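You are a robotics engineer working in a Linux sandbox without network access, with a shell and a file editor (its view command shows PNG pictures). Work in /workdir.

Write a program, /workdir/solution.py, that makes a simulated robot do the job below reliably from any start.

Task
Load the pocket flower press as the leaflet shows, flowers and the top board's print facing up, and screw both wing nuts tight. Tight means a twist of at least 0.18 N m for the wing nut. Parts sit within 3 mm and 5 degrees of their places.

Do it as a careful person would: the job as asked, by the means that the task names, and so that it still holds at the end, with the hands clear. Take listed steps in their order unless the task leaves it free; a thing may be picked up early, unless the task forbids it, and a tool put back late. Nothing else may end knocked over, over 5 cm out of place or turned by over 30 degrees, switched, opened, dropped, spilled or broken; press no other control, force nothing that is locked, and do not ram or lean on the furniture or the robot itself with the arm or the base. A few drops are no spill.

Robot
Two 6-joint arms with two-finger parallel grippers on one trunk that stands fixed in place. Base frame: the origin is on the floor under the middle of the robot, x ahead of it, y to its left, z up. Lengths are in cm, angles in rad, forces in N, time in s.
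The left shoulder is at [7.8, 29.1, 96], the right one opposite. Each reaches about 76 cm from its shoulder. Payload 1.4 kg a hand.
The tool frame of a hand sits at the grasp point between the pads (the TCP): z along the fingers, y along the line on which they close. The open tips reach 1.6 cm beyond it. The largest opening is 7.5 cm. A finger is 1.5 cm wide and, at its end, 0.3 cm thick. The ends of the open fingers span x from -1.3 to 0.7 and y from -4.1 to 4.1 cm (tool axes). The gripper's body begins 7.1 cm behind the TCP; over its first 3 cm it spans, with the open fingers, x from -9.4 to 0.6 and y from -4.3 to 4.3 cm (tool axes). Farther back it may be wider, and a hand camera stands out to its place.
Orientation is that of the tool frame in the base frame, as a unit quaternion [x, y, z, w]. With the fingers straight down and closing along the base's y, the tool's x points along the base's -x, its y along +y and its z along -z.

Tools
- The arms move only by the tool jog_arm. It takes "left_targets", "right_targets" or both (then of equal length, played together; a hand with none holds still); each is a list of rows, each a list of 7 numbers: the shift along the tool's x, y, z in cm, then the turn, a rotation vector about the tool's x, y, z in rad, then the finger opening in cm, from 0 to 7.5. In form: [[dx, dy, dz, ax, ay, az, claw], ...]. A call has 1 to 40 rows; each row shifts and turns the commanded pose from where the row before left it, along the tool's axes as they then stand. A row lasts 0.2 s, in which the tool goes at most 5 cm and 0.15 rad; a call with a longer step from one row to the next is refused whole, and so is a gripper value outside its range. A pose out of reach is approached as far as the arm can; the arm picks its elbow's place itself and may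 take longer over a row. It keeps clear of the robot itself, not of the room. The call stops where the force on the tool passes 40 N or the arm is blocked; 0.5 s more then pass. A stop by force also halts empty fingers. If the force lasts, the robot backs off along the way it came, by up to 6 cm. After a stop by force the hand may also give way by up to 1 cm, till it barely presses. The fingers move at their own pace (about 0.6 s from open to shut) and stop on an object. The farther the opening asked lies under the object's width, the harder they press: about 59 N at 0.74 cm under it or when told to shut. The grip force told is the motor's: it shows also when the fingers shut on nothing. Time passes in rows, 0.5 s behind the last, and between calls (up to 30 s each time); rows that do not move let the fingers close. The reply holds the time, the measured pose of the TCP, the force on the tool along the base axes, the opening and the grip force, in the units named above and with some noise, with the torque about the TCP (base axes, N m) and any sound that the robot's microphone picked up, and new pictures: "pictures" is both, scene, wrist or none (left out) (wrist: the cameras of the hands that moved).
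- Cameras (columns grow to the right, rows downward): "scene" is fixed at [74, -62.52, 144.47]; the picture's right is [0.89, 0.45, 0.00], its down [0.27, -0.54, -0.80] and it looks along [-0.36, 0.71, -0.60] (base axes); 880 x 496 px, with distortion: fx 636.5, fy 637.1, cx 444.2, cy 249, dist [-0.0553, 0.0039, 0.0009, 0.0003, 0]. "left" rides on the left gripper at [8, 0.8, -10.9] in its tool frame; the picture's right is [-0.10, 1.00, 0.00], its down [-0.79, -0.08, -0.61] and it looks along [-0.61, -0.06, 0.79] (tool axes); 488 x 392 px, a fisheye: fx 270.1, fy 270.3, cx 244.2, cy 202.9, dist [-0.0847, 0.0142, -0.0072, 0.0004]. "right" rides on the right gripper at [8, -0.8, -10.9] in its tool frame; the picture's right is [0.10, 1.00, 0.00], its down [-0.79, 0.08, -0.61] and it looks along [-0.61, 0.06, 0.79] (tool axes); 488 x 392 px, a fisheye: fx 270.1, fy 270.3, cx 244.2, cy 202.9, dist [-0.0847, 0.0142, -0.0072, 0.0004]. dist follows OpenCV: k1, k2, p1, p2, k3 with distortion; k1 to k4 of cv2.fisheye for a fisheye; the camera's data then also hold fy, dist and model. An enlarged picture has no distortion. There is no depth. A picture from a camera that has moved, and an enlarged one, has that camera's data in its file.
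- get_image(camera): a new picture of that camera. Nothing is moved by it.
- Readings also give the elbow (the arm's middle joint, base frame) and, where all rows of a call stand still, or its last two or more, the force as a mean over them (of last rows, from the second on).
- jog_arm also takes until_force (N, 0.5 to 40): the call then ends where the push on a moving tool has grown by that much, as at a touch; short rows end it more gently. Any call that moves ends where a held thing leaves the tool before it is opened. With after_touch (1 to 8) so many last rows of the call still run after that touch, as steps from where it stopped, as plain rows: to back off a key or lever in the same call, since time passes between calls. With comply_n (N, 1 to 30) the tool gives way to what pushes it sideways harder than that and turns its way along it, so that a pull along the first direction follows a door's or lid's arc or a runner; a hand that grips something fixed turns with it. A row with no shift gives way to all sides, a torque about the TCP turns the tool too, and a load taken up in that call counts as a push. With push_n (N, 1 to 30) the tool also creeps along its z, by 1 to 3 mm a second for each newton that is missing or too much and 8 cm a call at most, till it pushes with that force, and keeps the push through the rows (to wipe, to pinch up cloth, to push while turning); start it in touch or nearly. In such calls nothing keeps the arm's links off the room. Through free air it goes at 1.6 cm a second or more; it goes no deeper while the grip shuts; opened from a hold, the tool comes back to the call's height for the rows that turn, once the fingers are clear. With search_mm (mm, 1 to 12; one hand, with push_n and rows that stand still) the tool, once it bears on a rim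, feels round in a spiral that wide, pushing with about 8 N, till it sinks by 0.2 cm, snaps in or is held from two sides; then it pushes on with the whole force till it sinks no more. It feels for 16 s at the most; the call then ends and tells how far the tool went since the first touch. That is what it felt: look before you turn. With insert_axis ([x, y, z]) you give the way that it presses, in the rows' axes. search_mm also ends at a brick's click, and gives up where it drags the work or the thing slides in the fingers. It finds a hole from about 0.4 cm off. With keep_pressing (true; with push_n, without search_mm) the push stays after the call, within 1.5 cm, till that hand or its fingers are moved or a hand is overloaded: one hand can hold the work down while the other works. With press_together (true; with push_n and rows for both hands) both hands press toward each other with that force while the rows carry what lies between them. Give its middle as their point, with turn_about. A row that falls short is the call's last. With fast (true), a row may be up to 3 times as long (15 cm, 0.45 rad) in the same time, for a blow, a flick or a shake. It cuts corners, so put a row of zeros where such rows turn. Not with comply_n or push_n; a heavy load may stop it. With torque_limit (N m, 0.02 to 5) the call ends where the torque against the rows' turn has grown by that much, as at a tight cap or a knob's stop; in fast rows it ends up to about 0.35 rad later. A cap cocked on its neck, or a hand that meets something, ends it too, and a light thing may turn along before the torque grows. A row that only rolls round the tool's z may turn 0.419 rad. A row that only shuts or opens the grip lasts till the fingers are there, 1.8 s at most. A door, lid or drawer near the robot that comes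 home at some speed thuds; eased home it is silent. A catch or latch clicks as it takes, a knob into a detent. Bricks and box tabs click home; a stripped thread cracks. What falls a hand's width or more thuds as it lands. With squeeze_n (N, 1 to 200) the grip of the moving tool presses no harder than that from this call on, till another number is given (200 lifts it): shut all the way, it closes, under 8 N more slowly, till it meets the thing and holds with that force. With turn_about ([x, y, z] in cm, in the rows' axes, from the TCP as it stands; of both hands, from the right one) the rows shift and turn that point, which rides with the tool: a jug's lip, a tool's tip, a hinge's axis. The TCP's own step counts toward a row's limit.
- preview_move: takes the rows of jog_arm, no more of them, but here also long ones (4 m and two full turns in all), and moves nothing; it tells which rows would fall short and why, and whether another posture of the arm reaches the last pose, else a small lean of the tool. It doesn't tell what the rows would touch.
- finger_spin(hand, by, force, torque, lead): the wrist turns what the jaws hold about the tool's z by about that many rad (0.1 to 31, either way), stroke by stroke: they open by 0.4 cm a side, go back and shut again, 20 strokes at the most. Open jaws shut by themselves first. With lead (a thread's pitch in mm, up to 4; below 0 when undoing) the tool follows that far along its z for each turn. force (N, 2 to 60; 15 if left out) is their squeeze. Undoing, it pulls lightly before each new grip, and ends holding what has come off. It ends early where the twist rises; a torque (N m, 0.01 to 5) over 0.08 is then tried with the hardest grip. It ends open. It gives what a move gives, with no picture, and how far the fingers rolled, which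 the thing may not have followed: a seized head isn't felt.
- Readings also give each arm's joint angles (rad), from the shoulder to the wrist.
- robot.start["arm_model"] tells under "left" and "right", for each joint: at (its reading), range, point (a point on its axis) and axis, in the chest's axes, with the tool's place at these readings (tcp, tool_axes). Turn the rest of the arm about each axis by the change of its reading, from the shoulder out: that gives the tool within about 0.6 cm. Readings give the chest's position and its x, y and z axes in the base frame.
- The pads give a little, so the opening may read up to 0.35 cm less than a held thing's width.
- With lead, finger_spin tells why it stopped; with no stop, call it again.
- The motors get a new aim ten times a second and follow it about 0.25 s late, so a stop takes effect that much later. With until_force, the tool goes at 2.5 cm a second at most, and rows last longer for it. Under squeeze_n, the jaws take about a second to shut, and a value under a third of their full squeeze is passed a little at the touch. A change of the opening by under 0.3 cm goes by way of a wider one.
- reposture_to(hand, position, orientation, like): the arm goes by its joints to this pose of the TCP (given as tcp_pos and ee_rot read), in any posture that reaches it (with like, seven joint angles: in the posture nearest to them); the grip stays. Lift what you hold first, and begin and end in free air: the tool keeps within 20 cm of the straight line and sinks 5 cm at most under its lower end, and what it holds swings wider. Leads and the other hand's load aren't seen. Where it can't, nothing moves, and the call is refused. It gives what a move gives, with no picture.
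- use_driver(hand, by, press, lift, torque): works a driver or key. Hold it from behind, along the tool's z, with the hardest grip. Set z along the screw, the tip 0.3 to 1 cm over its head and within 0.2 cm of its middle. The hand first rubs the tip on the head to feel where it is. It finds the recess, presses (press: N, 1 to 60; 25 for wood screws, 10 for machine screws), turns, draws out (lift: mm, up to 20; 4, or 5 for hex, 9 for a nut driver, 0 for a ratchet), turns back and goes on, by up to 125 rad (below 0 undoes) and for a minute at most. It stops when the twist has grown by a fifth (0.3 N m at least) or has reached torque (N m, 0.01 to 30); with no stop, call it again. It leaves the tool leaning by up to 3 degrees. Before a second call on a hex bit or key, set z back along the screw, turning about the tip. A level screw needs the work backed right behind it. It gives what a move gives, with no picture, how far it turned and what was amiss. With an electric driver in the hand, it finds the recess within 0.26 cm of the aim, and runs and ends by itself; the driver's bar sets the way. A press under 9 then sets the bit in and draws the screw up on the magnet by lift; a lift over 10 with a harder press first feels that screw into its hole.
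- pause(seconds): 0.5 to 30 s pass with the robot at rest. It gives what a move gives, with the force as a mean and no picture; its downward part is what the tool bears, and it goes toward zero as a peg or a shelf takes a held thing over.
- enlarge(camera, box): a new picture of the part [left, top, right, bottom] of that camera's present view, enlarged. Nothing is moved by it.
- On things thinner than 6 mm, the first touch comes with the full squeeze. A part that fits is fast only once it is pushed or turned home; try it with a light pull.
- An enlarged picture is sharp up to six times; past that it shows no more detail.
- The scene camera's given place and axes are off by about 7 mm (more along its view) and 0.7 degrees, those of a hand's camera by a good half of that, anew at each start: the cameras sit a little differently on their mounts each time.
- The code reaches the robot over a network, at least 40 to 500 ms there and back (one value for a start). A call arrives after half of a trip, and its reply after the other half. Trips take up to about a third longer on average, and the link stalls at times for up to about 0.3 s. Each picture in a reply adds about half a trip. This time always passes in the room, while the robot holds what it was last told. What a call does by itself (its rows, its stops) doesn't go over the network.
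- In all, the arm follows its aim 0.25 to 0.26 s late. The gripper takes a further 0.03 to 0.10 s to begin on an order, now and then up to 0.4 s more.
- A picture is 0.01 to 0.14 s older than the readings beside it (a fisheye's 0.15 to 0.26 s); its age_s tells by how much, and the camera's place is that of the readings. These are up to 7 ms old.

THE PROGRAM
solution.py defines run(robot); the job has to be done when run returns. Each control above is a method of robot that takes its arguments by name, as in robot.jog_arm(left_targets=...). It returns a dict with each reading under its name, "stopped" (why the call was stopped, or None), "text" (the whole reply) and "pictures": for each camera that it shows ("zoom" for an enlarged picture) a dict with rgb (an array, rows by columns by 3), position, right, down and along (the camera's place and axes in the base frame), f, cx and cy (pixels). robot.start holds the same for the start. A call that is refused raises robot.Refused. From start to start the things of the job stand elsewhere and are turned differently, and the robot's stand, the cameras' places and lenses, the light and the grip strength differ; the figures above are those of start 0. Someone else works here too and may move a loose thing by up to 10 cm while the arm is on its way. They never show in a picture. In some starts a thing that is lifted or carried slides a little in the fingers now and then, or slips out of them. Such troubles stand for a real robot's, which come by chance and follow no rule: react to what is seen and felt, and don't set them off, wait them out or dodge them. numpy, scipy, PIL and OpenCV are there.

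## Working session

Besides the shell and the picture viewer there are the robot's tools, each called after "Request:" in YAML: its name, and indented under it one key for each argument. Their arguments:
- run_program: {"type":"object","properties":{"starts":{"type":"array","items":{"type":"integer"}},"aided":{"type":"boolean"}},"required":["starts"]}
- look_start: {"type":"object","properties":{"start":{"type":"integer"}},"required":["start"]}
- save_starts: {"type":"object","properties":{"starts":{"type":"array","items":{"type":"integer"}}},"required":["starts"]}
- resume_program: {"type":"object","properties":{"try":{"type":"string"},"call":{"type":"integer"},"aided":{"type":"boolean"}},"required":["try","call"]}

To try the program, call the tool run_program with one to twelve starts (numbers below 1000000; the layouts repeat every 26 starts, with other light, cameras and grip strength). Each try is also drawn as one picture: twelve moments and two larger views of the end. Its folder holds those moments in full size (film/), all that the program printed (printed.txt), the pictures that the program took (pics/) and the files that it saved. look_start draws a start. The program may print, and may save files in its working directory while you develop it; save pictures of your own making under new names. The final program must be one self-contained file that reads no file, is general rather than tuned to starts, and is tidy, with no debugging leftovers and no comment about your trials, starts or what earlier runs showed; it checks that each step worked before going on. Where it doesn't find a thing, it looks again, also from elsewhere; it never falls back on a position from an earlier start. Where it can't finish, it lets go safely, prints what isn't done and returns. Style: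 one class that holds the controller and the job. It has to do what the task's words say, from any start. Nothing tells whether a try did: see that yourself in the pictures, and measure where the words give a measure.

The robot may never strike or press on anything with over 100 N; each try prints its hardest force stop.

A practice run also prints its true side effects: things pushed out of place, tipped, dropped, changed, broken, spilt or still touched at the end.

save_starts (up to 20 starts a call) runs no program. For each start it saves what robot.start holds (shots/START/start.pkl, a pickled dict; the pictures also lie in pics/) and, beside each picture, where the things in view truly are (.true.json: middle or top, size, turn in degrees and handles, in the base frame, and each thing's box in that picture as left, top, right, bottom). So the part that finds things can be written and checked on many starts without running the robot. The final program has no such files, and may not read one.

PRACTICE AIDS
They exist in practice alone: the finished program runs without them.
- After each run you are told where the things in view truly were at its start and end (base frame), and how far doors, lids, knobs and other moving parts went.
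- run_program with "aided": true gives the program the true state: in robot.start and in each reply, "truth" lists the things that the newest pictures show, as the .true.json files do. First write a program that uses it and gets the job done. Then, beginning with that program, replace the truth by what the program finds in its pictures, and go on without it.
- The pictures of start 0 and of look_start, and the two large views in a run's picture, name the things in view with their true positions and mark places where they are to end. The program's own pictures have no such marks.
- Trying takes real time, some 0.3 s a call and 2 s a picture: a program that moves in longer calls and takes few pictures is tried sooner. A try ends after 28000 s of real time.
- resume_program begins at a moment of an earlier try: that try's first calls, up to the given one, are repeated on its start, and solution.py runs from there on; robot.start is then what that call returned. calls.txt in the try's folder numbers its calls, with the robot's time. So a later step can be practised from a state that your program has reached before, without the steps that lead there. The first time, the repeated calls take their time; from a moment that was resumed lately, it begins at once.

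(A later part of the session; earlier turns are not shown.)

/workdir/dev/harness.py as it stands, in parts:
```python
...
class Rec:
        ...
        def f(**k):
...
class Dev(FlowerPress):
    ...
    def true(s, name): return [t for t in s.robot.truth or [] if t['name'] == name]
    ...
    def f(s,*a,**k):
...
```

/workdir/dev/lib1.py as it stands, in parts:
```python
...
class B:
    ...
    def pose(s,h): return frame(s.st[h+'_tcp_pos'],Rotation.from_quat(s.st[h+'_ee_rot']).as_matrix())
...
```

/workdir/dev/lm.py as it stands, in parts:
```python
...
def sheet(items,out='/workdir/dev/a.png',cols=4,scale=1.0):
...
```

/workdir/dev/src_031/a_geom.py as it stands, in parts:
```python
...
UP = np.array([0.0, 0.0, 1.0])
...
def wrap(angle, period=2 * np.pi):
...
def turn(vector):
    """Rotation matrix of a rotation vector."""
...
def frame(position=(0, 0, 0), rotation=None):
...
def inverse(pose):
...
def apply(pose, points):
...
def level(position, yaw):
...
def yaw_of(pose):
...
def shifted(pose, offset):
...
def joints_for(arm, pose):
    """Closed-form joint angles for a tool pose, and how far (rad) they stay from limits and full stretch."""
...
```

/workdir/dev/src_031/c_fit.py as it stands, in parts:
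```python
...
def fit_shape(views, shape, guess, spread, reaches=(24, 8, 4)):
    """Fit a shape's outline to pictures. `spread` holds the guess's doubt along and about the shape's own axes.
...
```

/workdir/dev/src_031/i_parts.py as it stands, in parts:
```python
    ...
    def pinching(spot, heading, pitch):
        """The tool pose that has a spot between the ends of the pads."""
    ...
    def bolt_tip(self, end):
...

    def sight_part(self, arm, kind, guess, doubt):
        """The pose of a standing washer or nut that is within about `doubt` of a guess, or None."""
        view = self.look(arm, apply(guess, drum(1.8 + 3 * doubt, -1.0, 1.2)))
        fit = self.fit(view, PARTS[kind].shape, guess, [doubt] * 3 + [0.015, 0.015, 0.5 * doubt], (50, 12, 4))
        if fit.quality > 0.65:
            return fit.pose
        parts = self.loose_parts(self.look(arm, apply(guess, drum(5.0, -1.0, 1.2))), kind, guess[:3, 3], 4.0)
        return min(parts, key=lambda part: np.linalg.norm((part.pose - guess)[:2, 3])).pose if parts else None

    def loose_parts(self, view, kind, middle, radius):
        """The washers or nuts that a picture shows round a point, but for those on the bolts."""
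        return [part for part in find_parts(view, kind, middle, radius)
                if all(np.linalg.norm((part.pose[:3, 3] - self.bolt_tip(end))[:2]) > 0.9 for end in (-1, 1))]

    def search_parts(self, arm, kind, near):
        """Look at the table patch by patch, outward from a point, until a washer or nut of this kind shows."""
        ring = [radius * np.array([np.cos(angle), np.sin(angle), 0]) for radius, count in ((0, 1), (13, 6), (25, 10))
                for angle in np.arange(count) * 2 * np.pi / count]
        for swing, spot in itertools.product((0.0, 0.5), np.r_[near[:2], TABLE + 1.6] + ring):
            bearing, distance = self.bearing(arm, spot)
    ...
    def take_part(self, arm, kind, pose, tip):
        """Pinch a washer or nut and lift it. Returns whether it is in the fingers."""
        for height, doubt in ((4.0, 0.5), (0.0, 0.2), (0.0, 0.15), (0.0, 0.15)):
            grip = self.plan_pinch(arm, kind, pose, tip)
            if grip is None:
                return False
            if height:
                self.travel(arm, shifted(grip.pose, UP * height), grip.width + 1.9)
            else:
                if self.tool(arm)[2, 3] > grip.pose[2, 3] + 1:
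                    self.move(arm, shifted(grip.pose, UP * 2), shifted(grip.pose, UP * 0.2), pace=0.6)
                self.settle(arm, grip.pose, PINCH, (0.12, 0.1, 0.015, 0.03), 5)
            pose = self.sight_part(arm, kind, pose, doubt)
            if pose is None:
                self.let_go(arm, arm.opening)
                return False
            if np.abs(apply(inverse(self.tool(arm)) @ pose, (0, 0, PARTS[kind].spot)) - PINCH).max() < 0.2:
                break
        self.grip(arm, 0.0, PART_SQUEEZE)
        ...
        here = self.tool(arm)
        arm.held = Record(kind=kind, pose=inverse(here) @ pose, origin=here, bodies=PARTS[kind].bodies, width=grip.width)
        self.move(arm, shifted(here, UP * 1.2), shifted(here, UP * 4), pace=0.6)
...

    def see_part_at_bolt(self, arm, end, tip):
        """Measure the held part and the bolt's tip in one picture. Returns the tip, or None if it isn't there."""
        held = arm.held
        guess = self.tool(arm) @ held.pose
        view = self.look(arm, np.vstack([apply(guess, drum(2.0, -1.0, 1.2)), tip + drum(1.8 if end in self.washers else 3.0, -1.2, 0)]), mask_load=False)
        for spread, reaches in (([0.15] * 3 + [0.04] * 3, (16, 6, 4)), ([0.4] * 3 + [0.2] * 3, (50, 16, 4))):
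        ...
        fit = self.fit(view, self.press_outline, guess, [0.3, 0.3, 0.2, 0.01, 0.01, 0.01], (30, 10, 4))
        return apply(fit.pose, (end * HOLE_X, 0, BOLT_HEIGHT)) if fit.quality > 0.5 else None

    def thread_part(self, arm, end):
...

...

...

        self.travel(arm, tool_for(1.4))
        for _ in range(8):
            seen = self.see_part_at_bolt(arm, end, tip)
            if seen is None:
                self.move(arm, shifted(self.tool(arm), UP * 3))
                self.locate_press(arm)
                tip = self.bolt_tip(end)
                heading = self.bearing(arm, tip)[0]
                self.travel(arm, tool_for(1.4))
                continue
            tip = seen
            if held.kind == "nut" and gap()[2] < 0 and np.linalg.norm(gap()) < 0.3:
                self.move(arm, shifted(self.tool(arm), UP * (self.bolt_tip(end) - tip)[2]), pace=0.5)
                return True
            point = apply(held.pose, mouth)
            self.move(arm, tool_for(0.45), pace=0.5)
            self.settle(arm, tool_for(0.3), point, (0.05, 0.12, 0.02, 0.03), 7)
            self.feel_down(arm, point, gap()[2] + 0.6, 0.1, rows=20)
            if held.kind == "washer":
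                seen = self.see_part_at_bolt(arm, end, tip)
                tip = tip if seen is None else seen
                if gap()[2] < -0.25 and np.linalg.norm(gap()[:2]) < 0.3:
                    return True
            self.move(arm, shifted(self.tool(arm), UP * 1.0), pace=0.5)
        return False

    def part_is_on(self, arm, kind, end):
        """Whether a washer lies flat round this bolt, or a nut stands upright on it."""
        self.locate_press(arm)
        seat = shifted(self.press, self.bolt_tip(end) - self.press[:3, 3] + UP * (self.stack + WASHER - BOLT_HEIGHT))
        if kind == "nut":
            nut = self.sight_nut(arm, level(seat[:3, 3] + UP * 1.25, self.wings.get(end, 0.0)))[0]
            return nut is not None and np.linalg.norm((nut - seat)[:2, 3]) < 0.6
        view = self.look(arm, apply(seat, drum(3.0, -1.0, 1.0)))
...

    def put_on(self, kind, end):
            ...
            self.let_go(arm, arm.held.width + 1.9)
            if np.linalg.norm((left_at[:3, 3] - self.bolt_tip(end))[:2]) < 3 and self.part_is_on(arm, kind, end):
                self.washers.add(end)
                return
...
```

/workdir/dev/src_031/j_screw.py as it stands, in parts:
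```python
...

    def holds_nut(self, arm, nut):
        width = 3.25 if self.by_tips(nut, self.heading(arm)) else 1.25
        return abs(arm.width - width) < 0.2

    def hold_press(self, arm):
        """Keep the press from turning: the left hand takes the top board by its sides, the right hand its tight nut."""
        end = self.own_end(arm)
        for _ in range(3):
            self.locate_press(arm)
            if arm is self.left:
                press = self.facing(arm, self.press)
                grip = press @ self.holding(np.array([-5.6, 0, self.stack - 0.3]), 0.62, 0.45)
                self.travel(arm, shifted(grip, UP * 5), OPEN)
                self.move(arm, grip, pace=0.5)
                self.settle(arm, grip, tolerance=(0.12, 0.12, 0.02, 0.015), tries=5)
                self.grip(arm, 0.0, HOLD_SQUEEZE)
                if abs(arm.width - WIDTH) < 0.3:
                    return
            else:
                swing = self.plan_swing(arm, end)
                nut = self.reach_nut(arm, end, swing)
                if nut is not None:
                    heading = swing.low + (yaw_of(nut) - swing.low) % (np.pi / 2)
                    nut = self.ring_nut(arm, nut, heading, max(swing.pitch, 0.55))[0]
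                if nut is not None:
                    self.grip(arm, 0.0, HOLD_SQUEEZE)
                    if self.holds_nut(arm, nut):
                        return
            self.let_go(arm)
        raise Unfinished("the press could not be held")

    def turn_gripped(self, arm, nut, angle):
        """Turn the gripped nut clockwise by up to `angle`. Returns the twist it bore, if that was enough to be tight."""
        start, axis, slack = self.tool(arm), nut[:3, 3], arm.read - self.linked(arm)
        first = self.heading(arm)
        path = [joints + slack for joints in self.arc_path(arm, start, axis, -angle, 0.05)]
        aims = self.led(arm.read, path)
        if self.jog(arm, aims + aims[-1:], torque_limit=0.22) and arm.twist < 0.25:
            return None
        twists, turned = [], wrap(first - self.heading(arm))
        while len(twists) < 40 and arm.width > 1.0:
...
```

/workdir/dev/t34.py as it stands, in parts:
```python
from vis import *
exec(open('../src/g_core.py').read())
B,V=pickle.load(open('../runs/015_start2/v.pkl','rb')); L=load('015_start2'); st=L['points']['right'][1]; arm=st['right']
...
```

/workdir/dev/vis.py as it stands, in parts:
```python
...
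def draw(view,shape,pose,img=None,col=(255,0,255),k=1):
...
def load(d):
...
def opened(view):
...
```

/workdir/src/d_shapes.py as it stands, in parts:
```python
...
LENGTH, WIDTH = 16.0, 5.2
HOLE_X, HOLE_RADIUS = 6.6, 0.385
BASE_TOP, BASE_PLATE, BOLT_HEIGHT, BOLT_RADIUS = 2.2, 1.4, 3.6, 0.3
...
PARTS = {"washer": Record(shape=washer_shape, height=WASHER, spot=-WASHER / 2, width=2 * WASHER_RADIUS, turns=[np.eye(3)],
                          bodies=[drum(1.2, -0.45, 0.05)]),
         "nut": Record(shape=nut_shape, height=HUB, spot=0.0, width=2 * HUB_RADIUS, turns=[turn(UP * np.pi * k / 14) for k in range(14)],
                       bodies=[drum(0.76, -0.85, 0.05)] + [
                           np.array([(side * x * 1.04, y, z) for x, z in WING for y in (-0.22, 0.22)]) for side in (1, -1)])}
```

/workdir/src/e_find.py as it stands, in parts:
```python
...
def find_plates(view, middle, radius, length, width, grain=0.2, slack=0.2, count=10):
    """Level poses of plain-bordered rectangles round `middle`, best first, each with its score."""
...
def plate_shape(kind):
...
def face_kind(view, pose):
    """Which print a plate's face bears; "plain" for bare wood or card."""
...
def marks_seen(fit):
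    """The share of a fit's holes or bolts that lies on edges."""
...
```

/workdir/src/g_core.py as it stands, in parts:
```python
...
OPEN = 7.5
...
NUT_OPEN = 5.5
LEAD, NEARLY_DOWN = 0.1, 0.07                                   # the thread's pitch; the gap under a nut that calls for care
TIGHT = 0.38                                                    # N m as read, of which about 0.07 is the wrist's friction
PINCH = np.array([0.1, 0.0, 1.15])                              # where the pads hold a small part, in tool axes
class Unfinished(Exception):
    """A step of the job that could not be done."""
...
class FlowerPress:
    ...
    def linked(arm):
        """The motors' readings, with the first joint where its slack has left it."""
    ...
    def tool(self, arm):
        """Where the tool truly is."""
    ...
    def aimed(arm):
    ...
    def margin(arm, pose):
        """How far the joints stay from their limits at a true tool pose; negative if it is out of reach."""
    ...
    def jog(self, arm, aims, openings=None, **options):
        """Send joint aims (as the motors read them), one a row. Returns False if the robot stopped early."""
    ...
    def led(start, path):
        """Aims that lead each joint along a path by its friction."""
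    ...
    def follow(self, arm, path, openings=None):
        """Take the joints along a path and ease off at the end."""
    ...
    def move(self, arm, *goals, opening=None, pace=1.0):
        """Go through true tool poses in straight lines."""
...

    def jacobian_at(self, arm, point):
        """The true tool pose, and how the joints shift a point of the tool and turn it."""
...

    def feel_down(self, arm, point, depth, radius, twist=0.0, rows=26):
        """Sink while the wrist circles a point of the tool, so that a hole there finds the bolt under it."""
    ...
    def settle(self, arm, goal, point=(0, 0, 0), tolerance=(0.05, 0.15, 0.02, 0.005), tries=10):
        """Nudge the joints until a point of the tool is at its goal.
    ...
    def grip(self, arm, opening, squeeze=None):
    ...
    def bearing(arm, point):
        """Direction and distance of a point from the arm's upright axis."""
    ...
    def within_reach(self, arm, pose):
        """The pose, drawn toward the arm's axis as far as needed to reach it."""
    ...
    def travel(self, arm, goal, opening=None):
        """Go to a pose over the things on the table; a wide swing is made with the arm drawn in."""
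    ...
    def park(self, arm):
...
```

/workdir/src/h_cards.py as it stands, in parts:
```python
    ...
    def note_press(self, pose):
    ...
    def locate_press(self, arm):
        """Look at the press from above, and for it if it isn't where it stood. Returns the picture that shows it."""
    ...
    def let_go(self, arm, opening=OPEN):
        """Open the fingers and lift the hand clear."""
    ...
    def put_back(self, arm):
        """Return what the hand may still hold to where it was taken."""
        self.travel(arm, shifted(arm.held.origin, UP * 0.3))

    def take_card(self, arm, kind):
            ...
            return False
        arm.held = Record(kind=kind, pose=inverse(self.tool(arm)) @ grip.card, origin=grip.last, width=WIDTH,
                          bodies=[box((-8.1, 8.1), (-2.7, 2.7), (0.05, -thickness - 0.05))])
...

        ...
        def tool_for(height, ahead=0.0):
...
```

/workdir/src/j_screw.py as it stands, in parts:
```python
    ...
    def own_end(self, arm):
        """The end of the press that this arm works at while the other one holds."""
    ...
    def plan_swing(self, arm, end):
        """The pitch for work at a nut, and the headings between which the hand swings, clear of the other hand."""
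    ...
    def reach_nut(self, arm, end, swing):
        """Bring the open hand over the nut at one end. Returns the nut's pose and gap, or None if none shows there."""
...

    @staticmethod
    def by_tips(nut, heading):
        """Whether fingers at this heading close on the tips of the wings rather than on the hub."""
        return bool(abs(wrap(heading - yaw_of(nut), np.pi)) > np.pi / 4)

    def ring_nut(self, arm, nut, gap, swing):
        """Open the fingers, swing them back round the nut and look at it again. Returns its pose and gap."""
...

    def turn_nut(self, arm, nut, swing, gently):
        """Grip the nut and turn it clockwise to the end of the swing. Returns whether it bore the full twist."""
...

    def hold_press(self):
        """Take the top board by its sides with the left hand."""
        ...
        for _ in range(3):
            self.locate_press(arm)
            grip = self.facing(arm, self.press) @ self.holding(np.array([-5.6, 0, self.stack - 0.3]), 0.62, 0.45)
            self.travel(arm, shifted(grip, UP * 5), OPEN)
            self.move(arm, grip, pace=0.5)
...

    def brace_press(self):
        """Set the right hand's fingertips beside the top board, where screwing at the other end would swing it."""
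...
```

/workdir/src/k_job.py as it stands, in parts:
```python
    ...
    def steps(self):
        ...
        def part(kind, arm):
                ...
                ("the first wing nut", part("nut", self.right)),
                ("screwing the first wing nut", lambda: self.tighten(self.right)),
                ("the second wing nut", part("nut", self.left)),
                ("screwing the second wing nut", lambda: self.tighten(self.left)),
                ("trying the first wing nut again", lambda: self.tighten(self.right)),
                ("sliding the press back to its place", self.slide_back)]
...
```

```bash
cd /workdir; ls -la runs/032_start34 runs/032_start34/film | head -40; ls runs/032_start34/pics | sed -n '1,400p' | tr '\n' ' ' | cut -c1-1500; cat runs/032_start34/printed.txt | tail -5; python - <<'E'
import json,glob
for t in json.load(open(glob.glob('/workdir/shots/8/pics/*scene*.true.json')[0])): print(t)
E
```

```text
runs/032_start34:
total 36980
drwxr-xr-x  4 agent agent     4096 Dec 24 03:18 .
drwxr-xr-x 61 agent agent     4096 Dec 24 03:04 ..
-rw-r--r--  1 agent agent     4229 Jan  1  1970 calls.txt
drwxr-xr-x  2 agent agent     4096 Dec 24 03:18 film
-rw-r--r--  1 agent agent  1750915 Jan  1  1970 film.png
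-rw-r--r--  1 agent agent 35975083 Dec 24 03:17 log.pkl
-rw-r--r--  1 agent agent     4624 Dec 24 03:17 log.txt
drwxr-xr-x  2 agent agent     4096 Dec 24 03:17 pics
-rw-r--r--  1 agent agent      313 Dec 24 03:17 printed.txt
-rw-r--r--  1 agent agent   100238 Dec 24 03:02 solution.py

runs/032_start34/film:
total 3944
drwxr-xr-x 2 agent agent   4096 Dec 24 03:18 .
drwxr-xr-x 4 agent agent   4096 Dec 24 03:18 ..
-rw-r--r-- 1 agent agent 348436 Jan  1  1970 00_0s.png
-rw-r--r-- 1 agent agent 332066 Jan  1  1970 01_27s.png
-rw-r--r-- 1 agent agent 325036 Jan  1  1970 02_54s.png
-rw-r--r-- 1 agent agent 330017 Jan  1  1970 03_90s.png
-rw-r--r-- 1 agent agent 331669 Jan  1  1970 04_119s.png
-rw-r--r-- 1 agent agent 330935 Jan  1  1970 05_141s.png
-rw-r--r-- 1 agent agent 332003 Jan  1  1970 06_177s.png
-rw-r--r-- 1 agent agent 331872 Jan  1  1970 07_210s.png
-rw-r--r-- 1 agent agent 331532 Jan  1  1970 08_260s.png
-rw-r--r-- 1 agent agent 332155 Jan  1  1970 09_329s.png
-rw-r--r-- 1 agent agent 331076 Jan  1  1970 10_392s.png
-rw-r--r-- 1 agent agent 346633 Jan  1  1970 11_477s.png
000_left.json 000_left.png 000_right.json 000_right.png 000_scene.json 000_scene.png 004_left.json 004_left.png 006_zoom.json 006_zoom.png 008_zoom.json 008_zoom.png 010_zoom.json 010_zoom.png 013_zoom.json 013_zoom.png 015_zoom.json 015_zoom.png 018_zoom.json 018_zoom.png 020_zoom.json 020_zoom.png 023_zoom.json 023_zoom.png 025_zoom.json 025_zoom.png 030_zoom.json 030_zoom.png 031_zoom.json 031_zoom.png 033_zoom.json 033_zoom.png 036_zoom.json 036_zoom.png 038_zoom.json 038_zoom.png 041_zoom.json 041_zoom.png 043_zoom.json 043_zoom.png 046_zoom.json 046_zoom.png 048_zoom.json 048_zoom.png 053_zoom.json 053_zoom.png 054_left.json 054_left.png 064_zoom.json 064_zoom.png 067_zoom.json 067_zoom.png 071_zoom.json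 071_zoom.png 073_zoom.json 073_zoom.png 079_zoom.json 079_zoom.png 082_zoom.json 082_zoom.png 088_zoom.json 088_zoom.png 093_zoom.json 093_zoom.png 095_zoom.json 095_zoom.png 102_zoom.json 102_zoom.png 105_zoom.json 105_zoom.png 112_zoom.json 112_zoom.png 116_zoom.json 116_zoom.png 119_zoom.json 119_zoom.png 128_zoom.json 128_zoom.png 136_zoom.json 136_zoom.png 138_zoom.json 138_zoom.png 147_zoom.json 147_zoom.png 152_zoom.json 152_zoom.png 154_zoom.json 154_zoom.png 160_zoom.json 160_zoom.png 162_zoom.json 162_zoom.png 173_zoom.json 173_zoom.png 177_zoom.json 177_zoom.png 180_left.json 180_left.png 182_zoom.json 182_zoom.png 188_zoom.json 188_zoom.png 193_zoom.json 193_zoom.png 194_left.json 194_left.png 196_left.json 196_left.png 199_zoom.json 199_zoom.png 200_left.js
UNFINISHED laying the board the board could not be laid 213 slip:take_card:daisy@99 slip:thread_card:board@157 sight_card@162 take_card@162 take_card@177 sight_card@180 take_card@180 sight_card@185 take_card@185 sight_card@198 take_card@198 sight_card@203 take_card@203 sight_card@208 cpu 100 calls 217 clock 477
time_s
things
```

```bash
cd /workdir/dev; python - <<'E'
from vis import *
import json
L=load('032_start34'); print([(f.n,f.who) for f in L['fits']][-30:])
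for t in json.load(open(glob.glob('/workdir/shots/8/pics/*scene*.true.json')[0]))['things']: print({k:v for k,v in t.items() if k!='box'})
E
python fits.py 032_start34 4 0.55 160-213
```

```text
[(93, 'f/layer_is_on'), (95, 'f/sight_card'), (103, 'f/sight_card'), (110, 'f/see_card'), (112, 'f/see_card'), (112, 'f/thread_card'), (120, 'f/see_card'), (124, 'check_press/sight_press'), (124, 'f/layer_is_on'), (124, 'f/layer_is_on'), (124, 'f/layer_is_on'), (126, 'f/sight_card'), (131, 'f/see_card'), (133, 'f/see_card'), (133, 'f/thread_card'), (143, 'f/see_card'), (147, 'check_press/sight_press'), (147, 'f/layer_is_on'), (147, 'f/layer_is_on'), (147, 'f/layer_is_on'), (151, 'f/sight_card'), (156, 'f/see_card'), (161, 'f/sight_card'), (166, 'f/sight_card'), (179, 'f/sight_card'), (184, 'f/sight_card'), (197, 'f/sight_card'), (202, 'f/sight_card'), (207, 'f/sight_card'), (212, 'f/sight_card')]
{'name': 'pocket press base', 'centre': [42.9, 7.7, 78.9], 'size': [16.0, 7.2, 5.8], 'yaw': -50.0, 'tilt': 0, 'foot_top_z': [76.0, 81.8]}
{'name': 'fern blotter', 'centre': [63.9, -7.0, 77.8], 'size': [16.0, 5.2, 0.4], 'yaw': -39.0, 'tilt': 0, 'foot_top_z': [77.6, 78.0]}
{'name': 'vent card', 'centre': [50.9, 17.0, 77.8], 'size': [16.0, 5.2, 0.4], 'yaw': -47.0, 'tilt': 0, 'foot_top_z': [77.6, 78.0]}
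{'name': 'daisy blotter', 'centre': [36.9, 29.7, 77.8], 'size': [16.0, 5.2, 0.4], 'yaw': -46.0, 'tilt': 0, 'foot_top_z': [77.6, 78.0]}
{'name': 'vent card', 'centre': [38.0, -1.7, 77.8], 'size': [16.0, 5.2, 0.4], 'yaw': -53.0, 'tilt': 0, 'foot_top_z': [77.6, 78.0]}
{'name': 'top board', 'centre': [43.0, 37.3, 78.1], 'size': [16.0, 5.2, 1.0], 'yaw': -46.0, 'tilt': 0, 'foot_top_z': [77.6, 78.6]}
{'name': 'thick washer', 'centre': [50.2, -12.4, 78.0], 'size': [2.2, 2.2, 0.4], 'yaw': -54.0, 'tilt': 0, 'foot_top_z': [77.8, 78.2]}
{'name': 'thick washer', 'centre': [53.5, -16.9, 78.0], 'size': [2.2, 2.2, 0.4], 'yaw': -54.0, 'tilt': 0, 'foot_top_z': [77.8, 78.2]}
{'name': 'wing nut', 'centre': [53.7, -9.8, 77.7], 'size': [3.4, 1.4, 1.9], 'yaw': -54.0, 'tilt': 0, 'foot_top_z': [76.8, 78.7]}
{'name': 'wing nut', 'centre': [57.0, -14.3, 77.7], 'size': [3.4, 1.4, 1.9], 'yaw': -54.0, 'tilt': 0, 'foot_top_z': [76.8, 78.7]}
{'name': 'waxed sheet', 'centre': [26.9, 24.0, 76.0], 'size': [18.0, 13.0, 0.0], 'yaw': 135.0, 'tilt': 0, 'foot_top_z': [76.0, 76.0]}
{'name': 'drying rest', 'centre': [36.9, 29.7, 76.8], 'size': [11.0, 3.2, 1.6], 'yaw': -46.0, 'tilt': 0, 'foot_top_z': [76.0, 77.6]}
{'name': 'drying rest', 'centre': [38.0, -1.7, 76.8], 'size': [11.0, 3.2, 1.6], 'yaw': -53.0, 'tilt': 0, 'foot_top_z': [76.0, 77.6]}
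{'name': 'drying rest', 'centre': [50.9, 17.0, 76.8], 'size': [11.0, 3.2, 1.6], 'yaw': -47.0, 'tilt': 0, 'foot_top_z': [76.0, 77.6]}
{'name': 'drying rest', 'centre': [43.0, 37.3, 76.8], 'size': [11.0, 3.2, 1.6], 'yaw': -46.0, 'tilt': 0, 'foot_top_z': [76.0, 77.6]}
{'name': 'paper cup', 'centre': [30.9, 49.4, 80.5], 'size': [7.7, 7.5, 8.9], 'yaw': 135.0, 'tilt': 0, 'foot_top_z': [76.0, 84.9]}
```

View /workdir/dev/a.png

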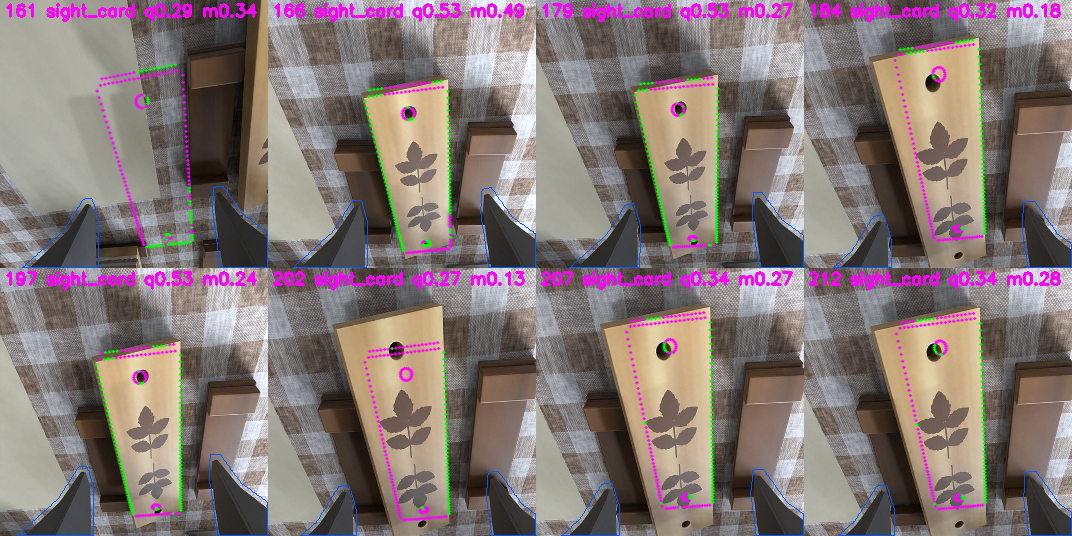

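```bash
cd /workdir/dev; cat > t47.py <<'E'
from vis import *
import os
for run in sorted(r for r in os.listdir('../runs') if r.startswith(sys.argv[1])):
    L=load(run); out=[]; prev=None
    for r in L['log']:
        k=r['call'][1]
        if r['call'][0]!='jog_arm': continue
        side='left' if 'left_targets' in k else 'right'
        if 'torque_limit' in k:
            prev=side if (r['stopped'] or r[side+'_torque'][2]>.22) else None
            if prev: out.append('\n  %d %s%s w%.1f: %.2f'%(r['n'],side[0],'g' if k['torque_limit']<.3 else 'F',r[side+'_width'],r[side+'_torque'][2]))
        elif prev==side and k[side+'_targets'][-1][6]==0: out.append('%.2f'%r[side+'_torque'][2])
        else: prev=None
    print(run,*out)
E
python t47.py 032; grep -E "turn_nut|sight_nut" ../runs/032_start29/log.txt | cut -c1-130 | sed -n '1,50p' | awk '{printf "%s\n", $0}' | grep -E "sight_nut" | awk '{print $1,$3,$(NF-3),$(NF-4)}' | head -0; grep -E "sight_nut" ../runs/032_start29/log.txt | sed -E 's/.*\) ([-0-9.None]+)\) q.*/\1/' | tr '\n' ' '
```

```text
032_start26
032_start29 
  366 rg w1.2: -0.09 0.29 0.31 0.31 0.26 0.26 0.18 0.17 0.20 0.27 0.37 0.46 0.45 0.07 
  515 lg w1.2: -0.05 0.19 0.22 0.24 0.24 0.19 -0.02 
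  547 lg w3.2: -0.01 0.21 0.22 0.18 0.14 0.07 0.12 0.16 0.12 0.13 0.15 0.10 0.10 0.11 0.13 0.11 0.12 0.09 0.11 0.02 
  661 lg w1.2: -0.01 0.20 0.30 0.37 0.43 0.38 0.33 0.35 0.35 0.31 0.26 0.25 0.38 0.32 0.44 0.42 0.07 
  709 rg w1.2: -0.04 0.36 0.33 0.33 0.32 0.30 0.27 0.23 0.05 0.23 0.38 0.41 0.35 0.51 0.47 0.06
032_start30 
  393 rg w3.2: 0.02 0.65 0.63 0.11
032_start31 
  360 rg w1.2: 0.02 0.32 0.30 0.25 0.27 0.21 0.15 0.20 0.16 0.32 0.45 0.42 0.10 
  572 lg w1.2: -0.03 0.25 0.23 0.18 0.18 -0.01 
  635 lg w1.2: 0.00 0.26 0.36 0.37 0.38 0.32 0.36 0.30 0.21 0.23 0.35 0.39 0.39 0.04 
  676 rg w1.2: -0.01 0.34 0.32 0.35 0.31 0.27 0.27 0.19 0.13 0.14 0.17 0.29 0.41 0.43 0.07
032_start32 
  383 rg w1.2: 0.00 0.17 0.20 0.17 0.03 0.12 0.48 0.48 0.13 
  645 lg w1.2: 0.00 0.25 0.35 0.36 0.40 0.36 0.31 0.31 0.23 0.27 0.36 0.42 0.38 0.44 0.39 0.15 
  688 rg w1.2: -0.08 0.29 0.31 0.29 0.28 0.21 0.22 0.16 0.15 0.36 0.48 0.44 0.00
032_start33
032_start34
032_start35 
  345 rg w3.2: 0.04 0.59 0.56 0.06 
  473 lg w3.2: -0.02 0.36 0.43 0.38 0.44 0.37 0.48 0.42 -0.06 
  518 rg w1.2: -0.09 0.24 0.31 0.29 0.22 0.22 0.09 0.16 0.22 0.27 0.42 0.41 0.01
032_start37 
  334 rg w1.2: -0.05 0.18 0.03 0.01 0.04 0.23 0.34 0.39 0.30 0.47 0.49 -0.01 
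  531 lg w1.2: -0.10 0.23 0.23 0.26 0.20 0.17 0.21 0.17 0.01 
  564 lg w3.2: -0.07 0.06 0.11 0.09 0.09 0.13 0.13 0.14 0.09 0.17 0.06 0.06 0.09 0.09 0.07 0.01 
  614 lg w1.2: -0.06 0.29 0.32 0.39 0.36 0.38 0.35 0.34 0.32 0.26 0.22 0.42 0.37 0.49 0.43 0.02 
  657 rg w1.2: -0.01 0.38 0.33 0.39 0.26 0.32 0.33 0.32 0.27 0.24 0.21 0.21 0.14 0.27 0.38 0.42 0.36 0.42 0.41 0.07
032_start41 
  352 rg w1.2: -0.09 0.24 0.21 0.24 0.10 0.07 0.13 0.33 0.44 0.43 0.09 
  567 lg w3.3: 0.24 0.13 0.06 0.05 
  585 lg w1.2: -0.04 0.20 0.09 0.09 0.04 0.06 -0.01 
  642 lg w3.2: -0.06 0.22 0.20 0.29 0.31 0.49 0.48 -0.01
032_start45
032_start48 
  353 rg w3.3: 0.03 0.54 0.56 0.07 
  574 lg w1.2: -0.15 0.22 0.23 0.14 0.12 0.12 0.11 0.10 0.08 0.07 0.05 -0.08 
  645 lg w1.2: -0.05 0.29 0.38 0.33 0.36 0.37 0.31 0.27 0.24 0.33 0.37 0.44 0.46 0.09 
  679 rg w1.2: -0.13 0.34 0.34 0.38 0.31 0.34 0.29 0.30 0.22 0.25 0.18 0.20 0.28 0.47 0.42 -0.02
0.45 0.40 0.43 0.39 0.35 0.31 0.30 0.27 0.24 0.22 0.18 0.15 0.13 0.09 0.07 0.07 0.04 0.01 -0.01 -0.04 -0.05 -0.05 -0.06 -0.05 -0.05 0.40 0.45 0.46 0.42 0.40 0.37 0.35 0.32 0.30 0.29 0.27 0.23 0.21 0.18 0.17 0.13 0.12 0.09 0.07 0.04 0.02 -0.00 -0.01 0.02 0.00 -0.03 -0.03 0.01 0.01 -0.03 -0.02 0.01 0.01 -0.02 -0.03 0.00 -0.00 -0.02 -0.02 -0.00 -0.00 -0.02 -0.02 -0.01 -0.02 -0.03 -0.05 -0.03 
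```

```bash
cd /workdir; for s in 29 30 31 32 35 37 41 48; do echo -n "$s: "; grep -E "sight_nut|screw<" runs/032_start$s/log.txt | sed -E 's/.*screw<.*/|\n/; s/.*\) ([-0-9.None]+)\) q.*/\1/' | tr '\n' ' ' | awk -F'|' '{for(i=1;i<NF;i++){n=split($i,a," "); s=""; for(j=(n>9?n-8:1);j<=n;j++) s=s" "a[j]; printf "%s |", s}; print ""}'; done
```

```text
29:  0.04 0.01 -0.01 -0.04 -0.05 -0.05 -0.06 -0.05 -0.05 | -0.02 -0.03 0.00 -0.00 -0.02 -0.02 -0.00 -0.00 -0.02 | -0.02 -0.01 -0.02 -0.03 | -0.05 -0.03 |
30:  0.05 0.03 -0.03 -0.03 -0.06 -0.04 -0.07 -0.05 -0.07 |
31:  0.05 0.01 0.02 -0.04 -0.05 -0.06 -0.05 -0.06 -0.05 | -0.02 -0.04 -0.01 0.02 -0.01 -0.04 -0.02 0.02 -0.00 | -0.03 -0.03 -0.03 -0.04 | -0.06 -0.04 |
32:  0.07 0.05 0.03 -0.00 -0.01 -0.02 -0.02 -0.02 -0.01 | -0.03 -0.02 0.01 -0.00 -0.02 -0.02 -0.00 -0.00 -0.02 | -0.02 -0.02 -0.01 -0.02 | -0.03 -0.00 |
35:  0.10 0.09 0.07 0.00 -0.05 -0.05 -0.07 -0.06 -0.07 | 0.16 0.13 0.11 0.08 0.06 0.04 0.01 0.01 0.01 | -0.02 -0.05 |
37:  0.03 -0.00 -0.01 -0.06 -0.04 -0.07 -0.05 -0.06 -0.05 | -0.03 -0.03 -0.01 -0.00 -0.02 -0.03 -0.02 -0.01 -0.01 | -0.02 -0.03 -0.02 -0.02 | -0.06 -0.04 |
41:  0.06 0.03 0.01 -0.01 -0.02 -0.03 -0.03 -0.03 -0.03 | -0.03 -0.02 -0.02 -0.00 0.00 -0.02 -0.01 -0.01 -0.00 | -0.01 -0.02 -0.02 -0.01 -0.01 -0.02 -0.02 |
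48:  0.03 -0.04 -0.01 0.02 -0.04 -0.03 -0.05 -0.04 -0.05 | -0.02 -0.01 -0.02 -0.02 -0.02 -0.01 -0.02 -0.02 -0.01 | 0.01 -0.01 -0.01 -0.02 | 0.01 0.01 |
```

```bash
cd /workdir; cp -r src dev/src_032; python - <<'E'
import re
def sub(path, old, new, count=1):
    s=open(path).read(); assert s.count(old)>=1, (path, old); open(path,'w').write(s.replace(old,new,count))
g='src/g_core.py'; j='src/j_screw.py'; i='src/i_parts.py'; h='src/h_cards.py'; k='src/k_job.py'
sub(g,'LEAD, NEARLY_DOWN = 0.1, 0.07 ','LEAD, NEARLY_DOWN = 0.1, 0.05 ')
sub(g,'TIGHT = 0.38                                                    # N m as read, of which about 0.07 is the wrist\'s friction',
      'TIGHT, VERY_TIGHT = 0.36, 0.56                                  # N m as read, of which up to 0.1 is the wrist\'s friction')
sub(g,'''    def jacobian_at(self, arm, point):''','''    @staticmethod
    def wound(arm, pose, axis, angle):
        """The joint aim for a tool pose turned clockwise about the upright through a point."""
        return joints_for(arm, level(axis, -angle) @ frame(-axis) @ pose)[0] - arm.offsets

    def jacobian_at(self, arm, point):''')
# screwing
s=open(j).read()
a=s.index('    def turn_nut('); b=s.index('    def hold_press(')
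s=s[:a]+'''    def holds_nut(self, arm, nut):
        return abs(arm.width - (3.25 if self.by_tips(nut, self.heading(arm)) else 1.25)) < 0.25

    def turn_nut(self, arm, nut, swing, twist, gently):
        """Grip the nut and turn it clockwise to the end of the swing. Returns whether it bore the twist."""
        def joints_at(angle):
            return self.wound(arm, start, nut[:3, 3], angle) + slack

        if gently:
            self.grip(arm, 0.0, 200)
            if not self.holds_nut(arm, nut):
                return False
        start, slack, first = self.tool(arm), arm.read - self.linked(arm), self.heading(arm)
        angle = max(wrap(first - swing.low), 0.05)
        path = [joints_at(share) for share in np.linspace(0, angle, int(angle / (0.05 if gently else 0.13)) + 2)[1:]]
        aims = [arm.aim] + self.led(arm.read, path)
        if self.jog(arm, aims, 0.0, squeeze_n=200, torque_limit=0.22 if gently else 0.45) and arm.twist < 0.22:
            return False
        turned, borne = wrap(first - self.heading(arm)), 0
        for _ in range(30):
            if arm.twist < twist:
                turned += np.clip((twist + 0.08 - arm.twist) / (8.0 if arm is self.right else 4.0), 0.01, 0.07)
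            if arm.width < 1.0 or wrap(swing.low - self.heading(arm)) > 0.1 or turned > angle + 0.6:
                break
            if not self.jog(arm, self.led(path[0], [joints_at(turned)]) * 4):
                break
            borne = borne + 1 if arm.twist > twist else 0
            if borne == 2:
                break
        self.jog(arm, [arm.read] * 3)
        return borne == 2

    def screw(self, arm, twist):
        """Run the nut at this arm's end down by quarter turns. Returns whether it ends tight on its washer."""
        end = self.own_end(arm)
        swing, place = self.plan_swing(arm, end), self.bolt_tip(end)
        nut, gap, tight = None, 0.0, False
        for _ in range(40):
            if nut is None:
                nut, seen = self.reach_nut(arm, end, swing)
                gap = gap if seen is None else seen
            if nut is None or np.linalg.norm((nut[:3, 3] - place)[:2]) > 3.5:
                break
            nut, gap = self.ring_nut(arm, nut, gap, swing)
            if nut is None:
                self.let_go(arm, NUT_OPEN)
                continue
            first = self.heading(arm)
            tight = self.turn_nut(arm, nut, swing, twist, gap < NEARLY_DOWN) and gap < 2 * NEARLY_DOWN
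            turned = wrap(first - self.heading(arm))
            nut, gap = level(nut[:3, 3], yaw_of(nut) - turned), gap - LEAD * turned / (2 * np.pi)
            self.wings[end] = yaw_of(nut)
            self.note_tip(end, nut[:3, 3])
            if tight:
                break
        self.let_go(arm, NUT_OPEN)
        return tight

'''+s[b:]
a=s.index('    def brace_press(')
s=s[:a]+'''    def plan_hold(self, arm, end, nut):
        """The pitch and heading at which to hold a nut; a grip on its hub is askew, so that the wings bear at once."""
        inward, spot = yaw_of(self.press) + (end > 0) * np.pi, nut[:3, 3] + UP * 0.3
        choices = [Record(cost=abs(wrap(heading - inward)) + (0.0 if self.by_tips(nut, heading) else 1.6) + 3 * pitch,
                          pitch=pitch, low=heading, high=heading)
                   for heading in yaw_of(nut) + np.arange(4) * np.pi / 2 + [0.3, 0.0, 0.3, 0.0] for pitch in (0.6, 0.7, 0.8)
                   if abs(wrap(heading - inward)) < 2.2 and self.margin(arm, self.pinching(spot, heading, pitch)) > 0.15]
        if not choices:
            raise Unfinished("the tight nut cannot be held")
        return min(choices, key=lambda choice: choice.cost)

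    def hold_nut(self):
        """Take the tight nut at the right hand's end."""
        arm = self.right
        for _ in range(3):
            self.locate_press(arm)
            end = self.own_end(arm)
            nut = self.reach_nut(arm, end, self.plan_swing(arm, end))[0]
            if nut is not None:
                hold = self.plan_hold(arm, end, nut)
                self.move(arm, self.pinching(nut[:3, 3] + UP * 3.0, hold.low, hold.pitch))
                nut = self.ring_nut(arm, nut, 0.0, hold)[0]
            if nut is not None:
                self.grip(arm, 0.0, 200)
                if self.holds_nut(arm, nut):
                    return
            self.let_go(arm, NUT_OPEN)
        raise Unfinished("the press could not be held")

    def tighten(self, arm, twist):
        """Screw the nut at this arm's end tight while the other hand keeps the press from turning."""
        helper = self.right if arm is self.left else self.left
        for _ in range(4):
            self.park(helper)
            self.locate_press(arm)
            press = self.press
            self.park(arm)
            if helper is self.left:
                self.hold_press()
            else:
                self.hold_nut()
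            self.press = press
            tight = self.screw(arm, twist)
            self.park(arm)
            self.let_go(helper, OPEN if helper is self.left else NUT_OPEN)
            if tight:
                return self.park(helper)
        raise Unfinished("a wing nut could not be screwed tight")
'''
open(j,'w').write(s)
sub(k,'lambda: self.tighten(self.right)),\n                ("the second wing','lambda: self.tighten(self.right, VERY_TIGHT)),\n                ("the second wing')
sub(k,'lambda: self.tighten(self.left))','lambda: self.tighten(self.left, TIGHT))')
sub(k,'again", lambda: self.tighten(self.right))','again", lambda: self.tighten(self.right, TIGHT + 0.05))')
# parts
sub(i,'''    def sight_part(self''','''    def note_tip(self, end, tip):
        self.note_press(shifted(self.press, tip - self.bolt_tip(end)))

    def sight_part(self''')
sub(i,'''        if fit.quality > 0.65:
            return fit.pose
        parts = self.loose_parts''','''        if fit.quality <= 0.65:
            fits = [self.fit(view, PARTS[kind].shape, guess @ frame(rotation=turn(np.array(tilt))), [0.4] * 3 + [0.25] * 3, (50, 16, 6, 4))
                    for tilt in ((0, 0, 0), (0.3, 0, 0), (-0.3, 0, 0), (0, 0.3, 0), (0, -0.3, 0))]
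            fit = max(fits, key=lambda fit: fit.quality)
        if fit.quality > 0.65:
            return fit.pose
        parts = self.loose_parts''')
sub(i,'''for end in (-1, 1))]

    def search_parts''','''for end in (-1, 1))
                and not (kind == "nut" and part.pose[2, 3] > self.bolt_tip(1)[2] - 0.6 and self.beside_bolt(part.pose))]

    def beside_bolt(self, pose):
        return min(np.linalg.norm((pose[:3, 3] - self.bolt_tip(end))[:2]) for end in (-1, 1)) < 3.0

    def search_parts''')
sub(i,'pose=inverse(here) @ pose, origin=here,','pose=inverse(here) @ pose, origin=pose,')
sub(i,'''        """Measure the held part and the bolt's tip in one picture. Returns the tip, or None if it isn't there."""''',
'''        """Measure the held part and the bolt's tip in one picture. Returns the tip, or None if it isn't there.

        A bare bolt's distance shows poorly, so its tip is taken to keep its height.
        """''')
sub(i,'''        return apply(fit.pose, (end * HOLE_X, 0, BOLT_HEIGHT)) if fit.quality > 0.5 else None''',
'''        eye, seen = view.pose[:3, 3], apply(fit.pose, (end * HOLE_X, 0, BOLT_HEIGHT))
        return eye + (seen - eye) * (tip - eye)[2] / (seen - eye)[2] if fit.quality > 0.5 else None''')
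s=open(i).read()
a=s.index('        self.travel(arm, tool_for(1.4))\n        for _ in range(8):'); b=s.index('    def part_is_on')
s=s[:a]+'''        self.travel(arm, tool_for(1.4))
        for attempt in range(14):
            seen = self.see_part_at_bolt(arm, end, tip)
            if seen is None:
                self.move(arm, shifted(self.tool(arm), UP * 3))
                self.locate_press(arm)
                tip = self.bolt_tip(end)
                heading = self.bearing(arm, tip)[0] + 0.3 * (attempt % 3 - 1)
                self.travel(arm, tool_for(1.4))
                continue
            tip, point = seen, apply(held.pose, mouth)
            self.note_tip(end, tip)
            if held.kind == "nut" and gap()[2] < 0 and np.linalg.norm(gap()) < 0.3:
                self.move(arm, shifted(self.tool(arm), UP * (self.bolt_tip(end) - tip)[2]), pace=0.5)
                return True
            short = (0.0, 0.0, 0.15, 0.0, 0.3, -0.15)[attempt % 6] * np.array([np.cos(heading), np.sin(heading), 0])
            self.move(arm, shifted(tool_for(0.45), -short), pace=0.5)
            self.settle(arm, shifted(tool_for(0.3), -short), point, (0.05, 0.12, 0.02, 0.03), 7)
            self.feel_down(arm, point, gap()[2] + (0.6 if held.kind == "nut" else 0.75), 0.1 + 0.04 * (attempt % 3), rows=20)
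            if held.kind == "nut":
                pressed = self.aimed(arm)
                self.follow(arm, [self.wound(arm, pressed, apply(pressed, point), angle) for angle in np.arange(1, 8) * 0.07])
            else:
                seen = self.see_part_at_bolt(arm, end, tip)
                if seen is not None:
                    tip, sunk = seen, (self.bolt_tip(end) - seen - gap())[2] + (seen - tip)[2]
                    if sunk > 0.34 and np.linalg.norm(gap()[:2]) < 0.45:
                        return True
                    tip[2] = self.bolt_tip(end)[2] - np.clip(sunk, -0.25, 0.2)
            self.move(arm, shifted(self.tool(arm), UP * 1.0), pace=0.5)
        return False

'''+s[b:]
s=s.replace('''                    tip, sunk = seen, (self.bolt_tip(end) - seen - gap())[2] + (seen - tip)[2]
''','''                    tip = seen
                    sunk = (self.bolt_tip(end) - tip - gap())[2]
''')
s=s.replace('''            if np.linalg.norm((left_at[:3, 3] - self.bolt_tip(end))[:2]) < 3 and self.part_is_on(arm, kind, end):
''','''            self.locate_press(arm)
            if self.beside_bolt(left_at) and self.part_is_on(arm, kind, end):
''').replace('''upright on it."""
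        self.locate_press(arm)
''','''upright on it."""
''')
open(i,'w').write(s)
sub(h,'''        self.travel(arm, shifted(arm.held.origin, UP * 0.3))''','''        goal, middle = arm.held.origin @ inverse(arm.held.pose), arm.held.pose[:3, 3]
        self.travel(arm, self.within_reach(arm, shifted(goal, UP * 1.2)))
        self.settle(arm, shifted(goal, UP * 1.2), middle, (0.06, 0.2, 0.03, 0.03), 6)
        self.feel_down(arm, middle, 1.3, 0.1, rows=16)''')
sub(h,'@ grip.card, origin=grip.last,','@ grip.card, origin=grip.card,')
E
sed -n '/def thread_part/,/def part_is_on/p' src/i_parts.py; cat src/c_fit.py | sed -n '/^def fit_shape/,$p'
```

```text
    def thread_part(self, arm, end):
        """Set the held part on a bolt. Returns whether a washer is well over it, or a nut has taken the thread."""
        held, tip = arm.held, self.bolt_tip(end)
        mouth = (0, 0, -PARTS[held.kind].height)
        heading = self.bearing(arm, tip)[0]

        def tool_for(height):
            yaw = heading + yaw_of(self.tool(arm) @ held.pose) - self.heading(arm)
            return level(tip + UP * (height - mouth[2]), yaw) @ inverse(held.pose)

        def gap():
            return apply(self.tool(arm) @ held.pose, mouth) - tip

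        self.travel(arm, tool_for(1.4))
        for attempt in range(14):
            seen = self.see_part_at_bolt(arm, end, tip)
            if seen is None:
                self.move(arm, shifted(self.tool(arm), UP * 3))
                self.locate_press(arm)
                tip = self.bolt_tip(end)
                heading = self.bearing(arm, tip)[0] + 0.3 * (attempt % 3 - 1)
                self.travel(arm, tool_for(1.4))
                continue
            tip, point = seen, apply(held.pose, mouth)
            self.note_tip(end, tip)
            if held.kind == "nut" and gap()[2] < 0 and np.linalg.norm(gap()) < 0.3:
                self.move(arm, shifted(self.tool(arm), UP * (self.bolt_tip(end) - tip)[2]), pace=0.5)
                return True
            short = (0.0, 0.0, 0.15, 0.0, 0.3, -0.15)[attempt % 6] * np.array([np.cos(heading), np.sin(heading), 0])
            self.move(arm, shifted(tool_for(0.45), -short), pace=0.5)
            self.settle(arm, shifted(tool_for(0.3), -short), point, (0.05, 0.12, 0.02, 0.03), 7)
            self.feel_down(arm, point, gap()[2] + (0.6 if held.kind == "nut" else 0.75), 0.1 + 0.04 * (attempt % 3), rows=20)
            if held.kind == "nut":
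                pressed = self.aimed(arm)
                self.follow(arm, [self.wound(arm, pressed, apply(pressed, point), angle) for angle in np.arange(1, 8) * 0.07])
            else:
                seen = self.see_part_at_bolt(arm, end, tip)
                if seen is not None:
                    tip = seen
                    sunk = (self.bolt_tip(end) - tip - gap())[2]
                    if sunk > 0.34 and np.linalg.norm(gap()[:2]) < 0.45:
                        return True
                    tip[2] = self.bolt_tip(end)[2] - np.clip(sunk, -0.25, 0.2)
            self.move(arm, shifted(self.tool(arm), UP * 1.0), pace=0.5)
        return False

    def part_is_on(self, arm, kind, end):
def fit_shape(views, shape, guess, spread, reaches=(24, 8, 4)):
    """Fit a shape's outline to pictures. `spread` holds the guess's doubt along and about the shape's own axes.

    Returns the pose, the share of the outline that lies on edges, the remaining doubt and the matched edges.
    """
    information, pose = np.diag(1 / np.square(spread)), guess
    for reach in reaches:
        outlines = [shape(apply(inverse(pose), view.pose[:3, 3])) for view in views]
        parts = [part for part in (edge_profiles(*pair, pose, reach) for pair in zip(views, outlines)) if part]
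        if not parts:
            return Record(pose=guess, quality=0.0, shown=0.0, doubt=np.array(spread, float))
        slopes, offsets, merit, outline = (np.concatenate(a) for a in zip(*parts))
        pull, weight = step_between(pose, guess), outline[:, 10]
        step, near, miss, normal = solve_edges(slopes[:, :6], offsets, merit, weight, information, pull, 700 if reach > 5 else 0)
        pose = nudged(pose, step)
    return Record(pose=pose, quality=near @ weight / weight.sum(), shown=len(outline) / sum(map(len, outlines)),
                  doubt=np.sqrt(np.diag(np.linalg.inv(normal))), outline=outline, near=near, miss=miss, slopes=slopes)
```

```bash
cd /workdir/dev; cat > t48.py <<'E'
from vis import *
import time
L=load('032_start34'); it=[]
def fit_fallen(view,kind,guess):
    starts=[plate.pose for plate in find_plates(view,guess[:3,3],13,LENGTH,WIDTH,0.15,0.45,2)]
    fits=[fit_shape([view],plate_shape(kind),start@frame(rotation=turn(np.array([roll,0,0]))),[1.0,0.6,1.0,0.15,0.08,0.06],(30,14,6,4)) for start in starts+[guess] for roll in (-0.3,0,0.3)]
    print(['%.2f'%(f.quality+marks_seen(f)) for f in fits])
    return max(fits,key=lambda fit:fit.quality+marks_seen(fit))
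for f in L['fits']:
    if f.n>160 and 'sight_card' in f.who:
        v=opened(f.view); t=time.time(); r=fit_fallen(v,'board',f.guess); p=r.pose
        print(f.n,f.guess[:3,3],'->',p[:3,3],np.degrees([np.arcsin(p[2,1]),-np.arcsin(p[2,0]),yaw_of(p)]),'q%.2f m%.2f'%(r.quality,marks_seen(r)),face_kind(v,p),'%.1fs'%(time.time()-t))
        it.append((str(f.n),draw(v,plate_shape('board'),p,k=.55)))
sheet(it,cols=4)
E
python t48.py
```

```text
['0.55', '0.50', '0.54', '0.92', '0.79', '0.88', '0.84', '0.83', '0.70']
161 [34.51 23.47 78.  ] -> [36.17 25.77 77.46] [ -1.54  -0.91 -45.46] q0.41 m0.51 None 1.5s
['1.63', '1.64', '1.23', '0.89', '0.81', '0.83', '1.63', '1.65', '1.22']
166 [37.98 33.64 77.24] -> [37.99 33.2  77.42] [-15.04  -0.02 -41.52] q0.70 m0.95 board 1.6s
['1.78', '1.78', '0.61', '0.84', '0.84', '0.91', '1.77', '1.77', '0.63']
179 [37.9  33.04 77.32] -> [37.46 32.93 77.87] [-21.35   1.31 -43.45] q0.81 m0.96 board 1.6s
['1.78', '1.78', '0.76', '0.70', '0.76', '0.91', '1.16', '1.14', '0.58']
184 [39.3  31.86 73.96] -> [37.55 32.96 77.88] [-20.95   1.2  -43.44] q0.82 m0.96 board 1.6s
['1.79', '1.79', '0.59', '0.85', '0.87', '0.96', '1.79', '1.78', '1.78']
197 [37.58 32.99 77.14] -> [37.46 32.97 77.87] [-21.22   1.21 -43.37] q0.82 m0.97 board 1.7s
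['1.79', '1.79', '1.13', '0.87', '0.90', '0.89', '1.16', '1.26', '0.54']
202 [39.33 31.85 73.93] -> [37.5  32.94 77.88] [-21.05   1.25 -43.41] q0.82 m0.96 board 1.6s
['1.25', '1.79', '1.12', '0.74', '0.83', '0.84', '1.11', '1.14', '0.45']
207 [39.28 31.99 73.96] -> [37.49 32.95 77.85] [-20.97   1.27 -43.41] q0.83 m0.96 board 1.6s
['1.79', '1.14', '1.15', '0.81', '0.87', '0.79', '1.17', '1.14', '0.52']
212 [39.31 31.9  73.92] -> [37.57 32.96 77.85] [-20.98   1.15 -43.38] q0.83 m0.97 board 1.7s
```

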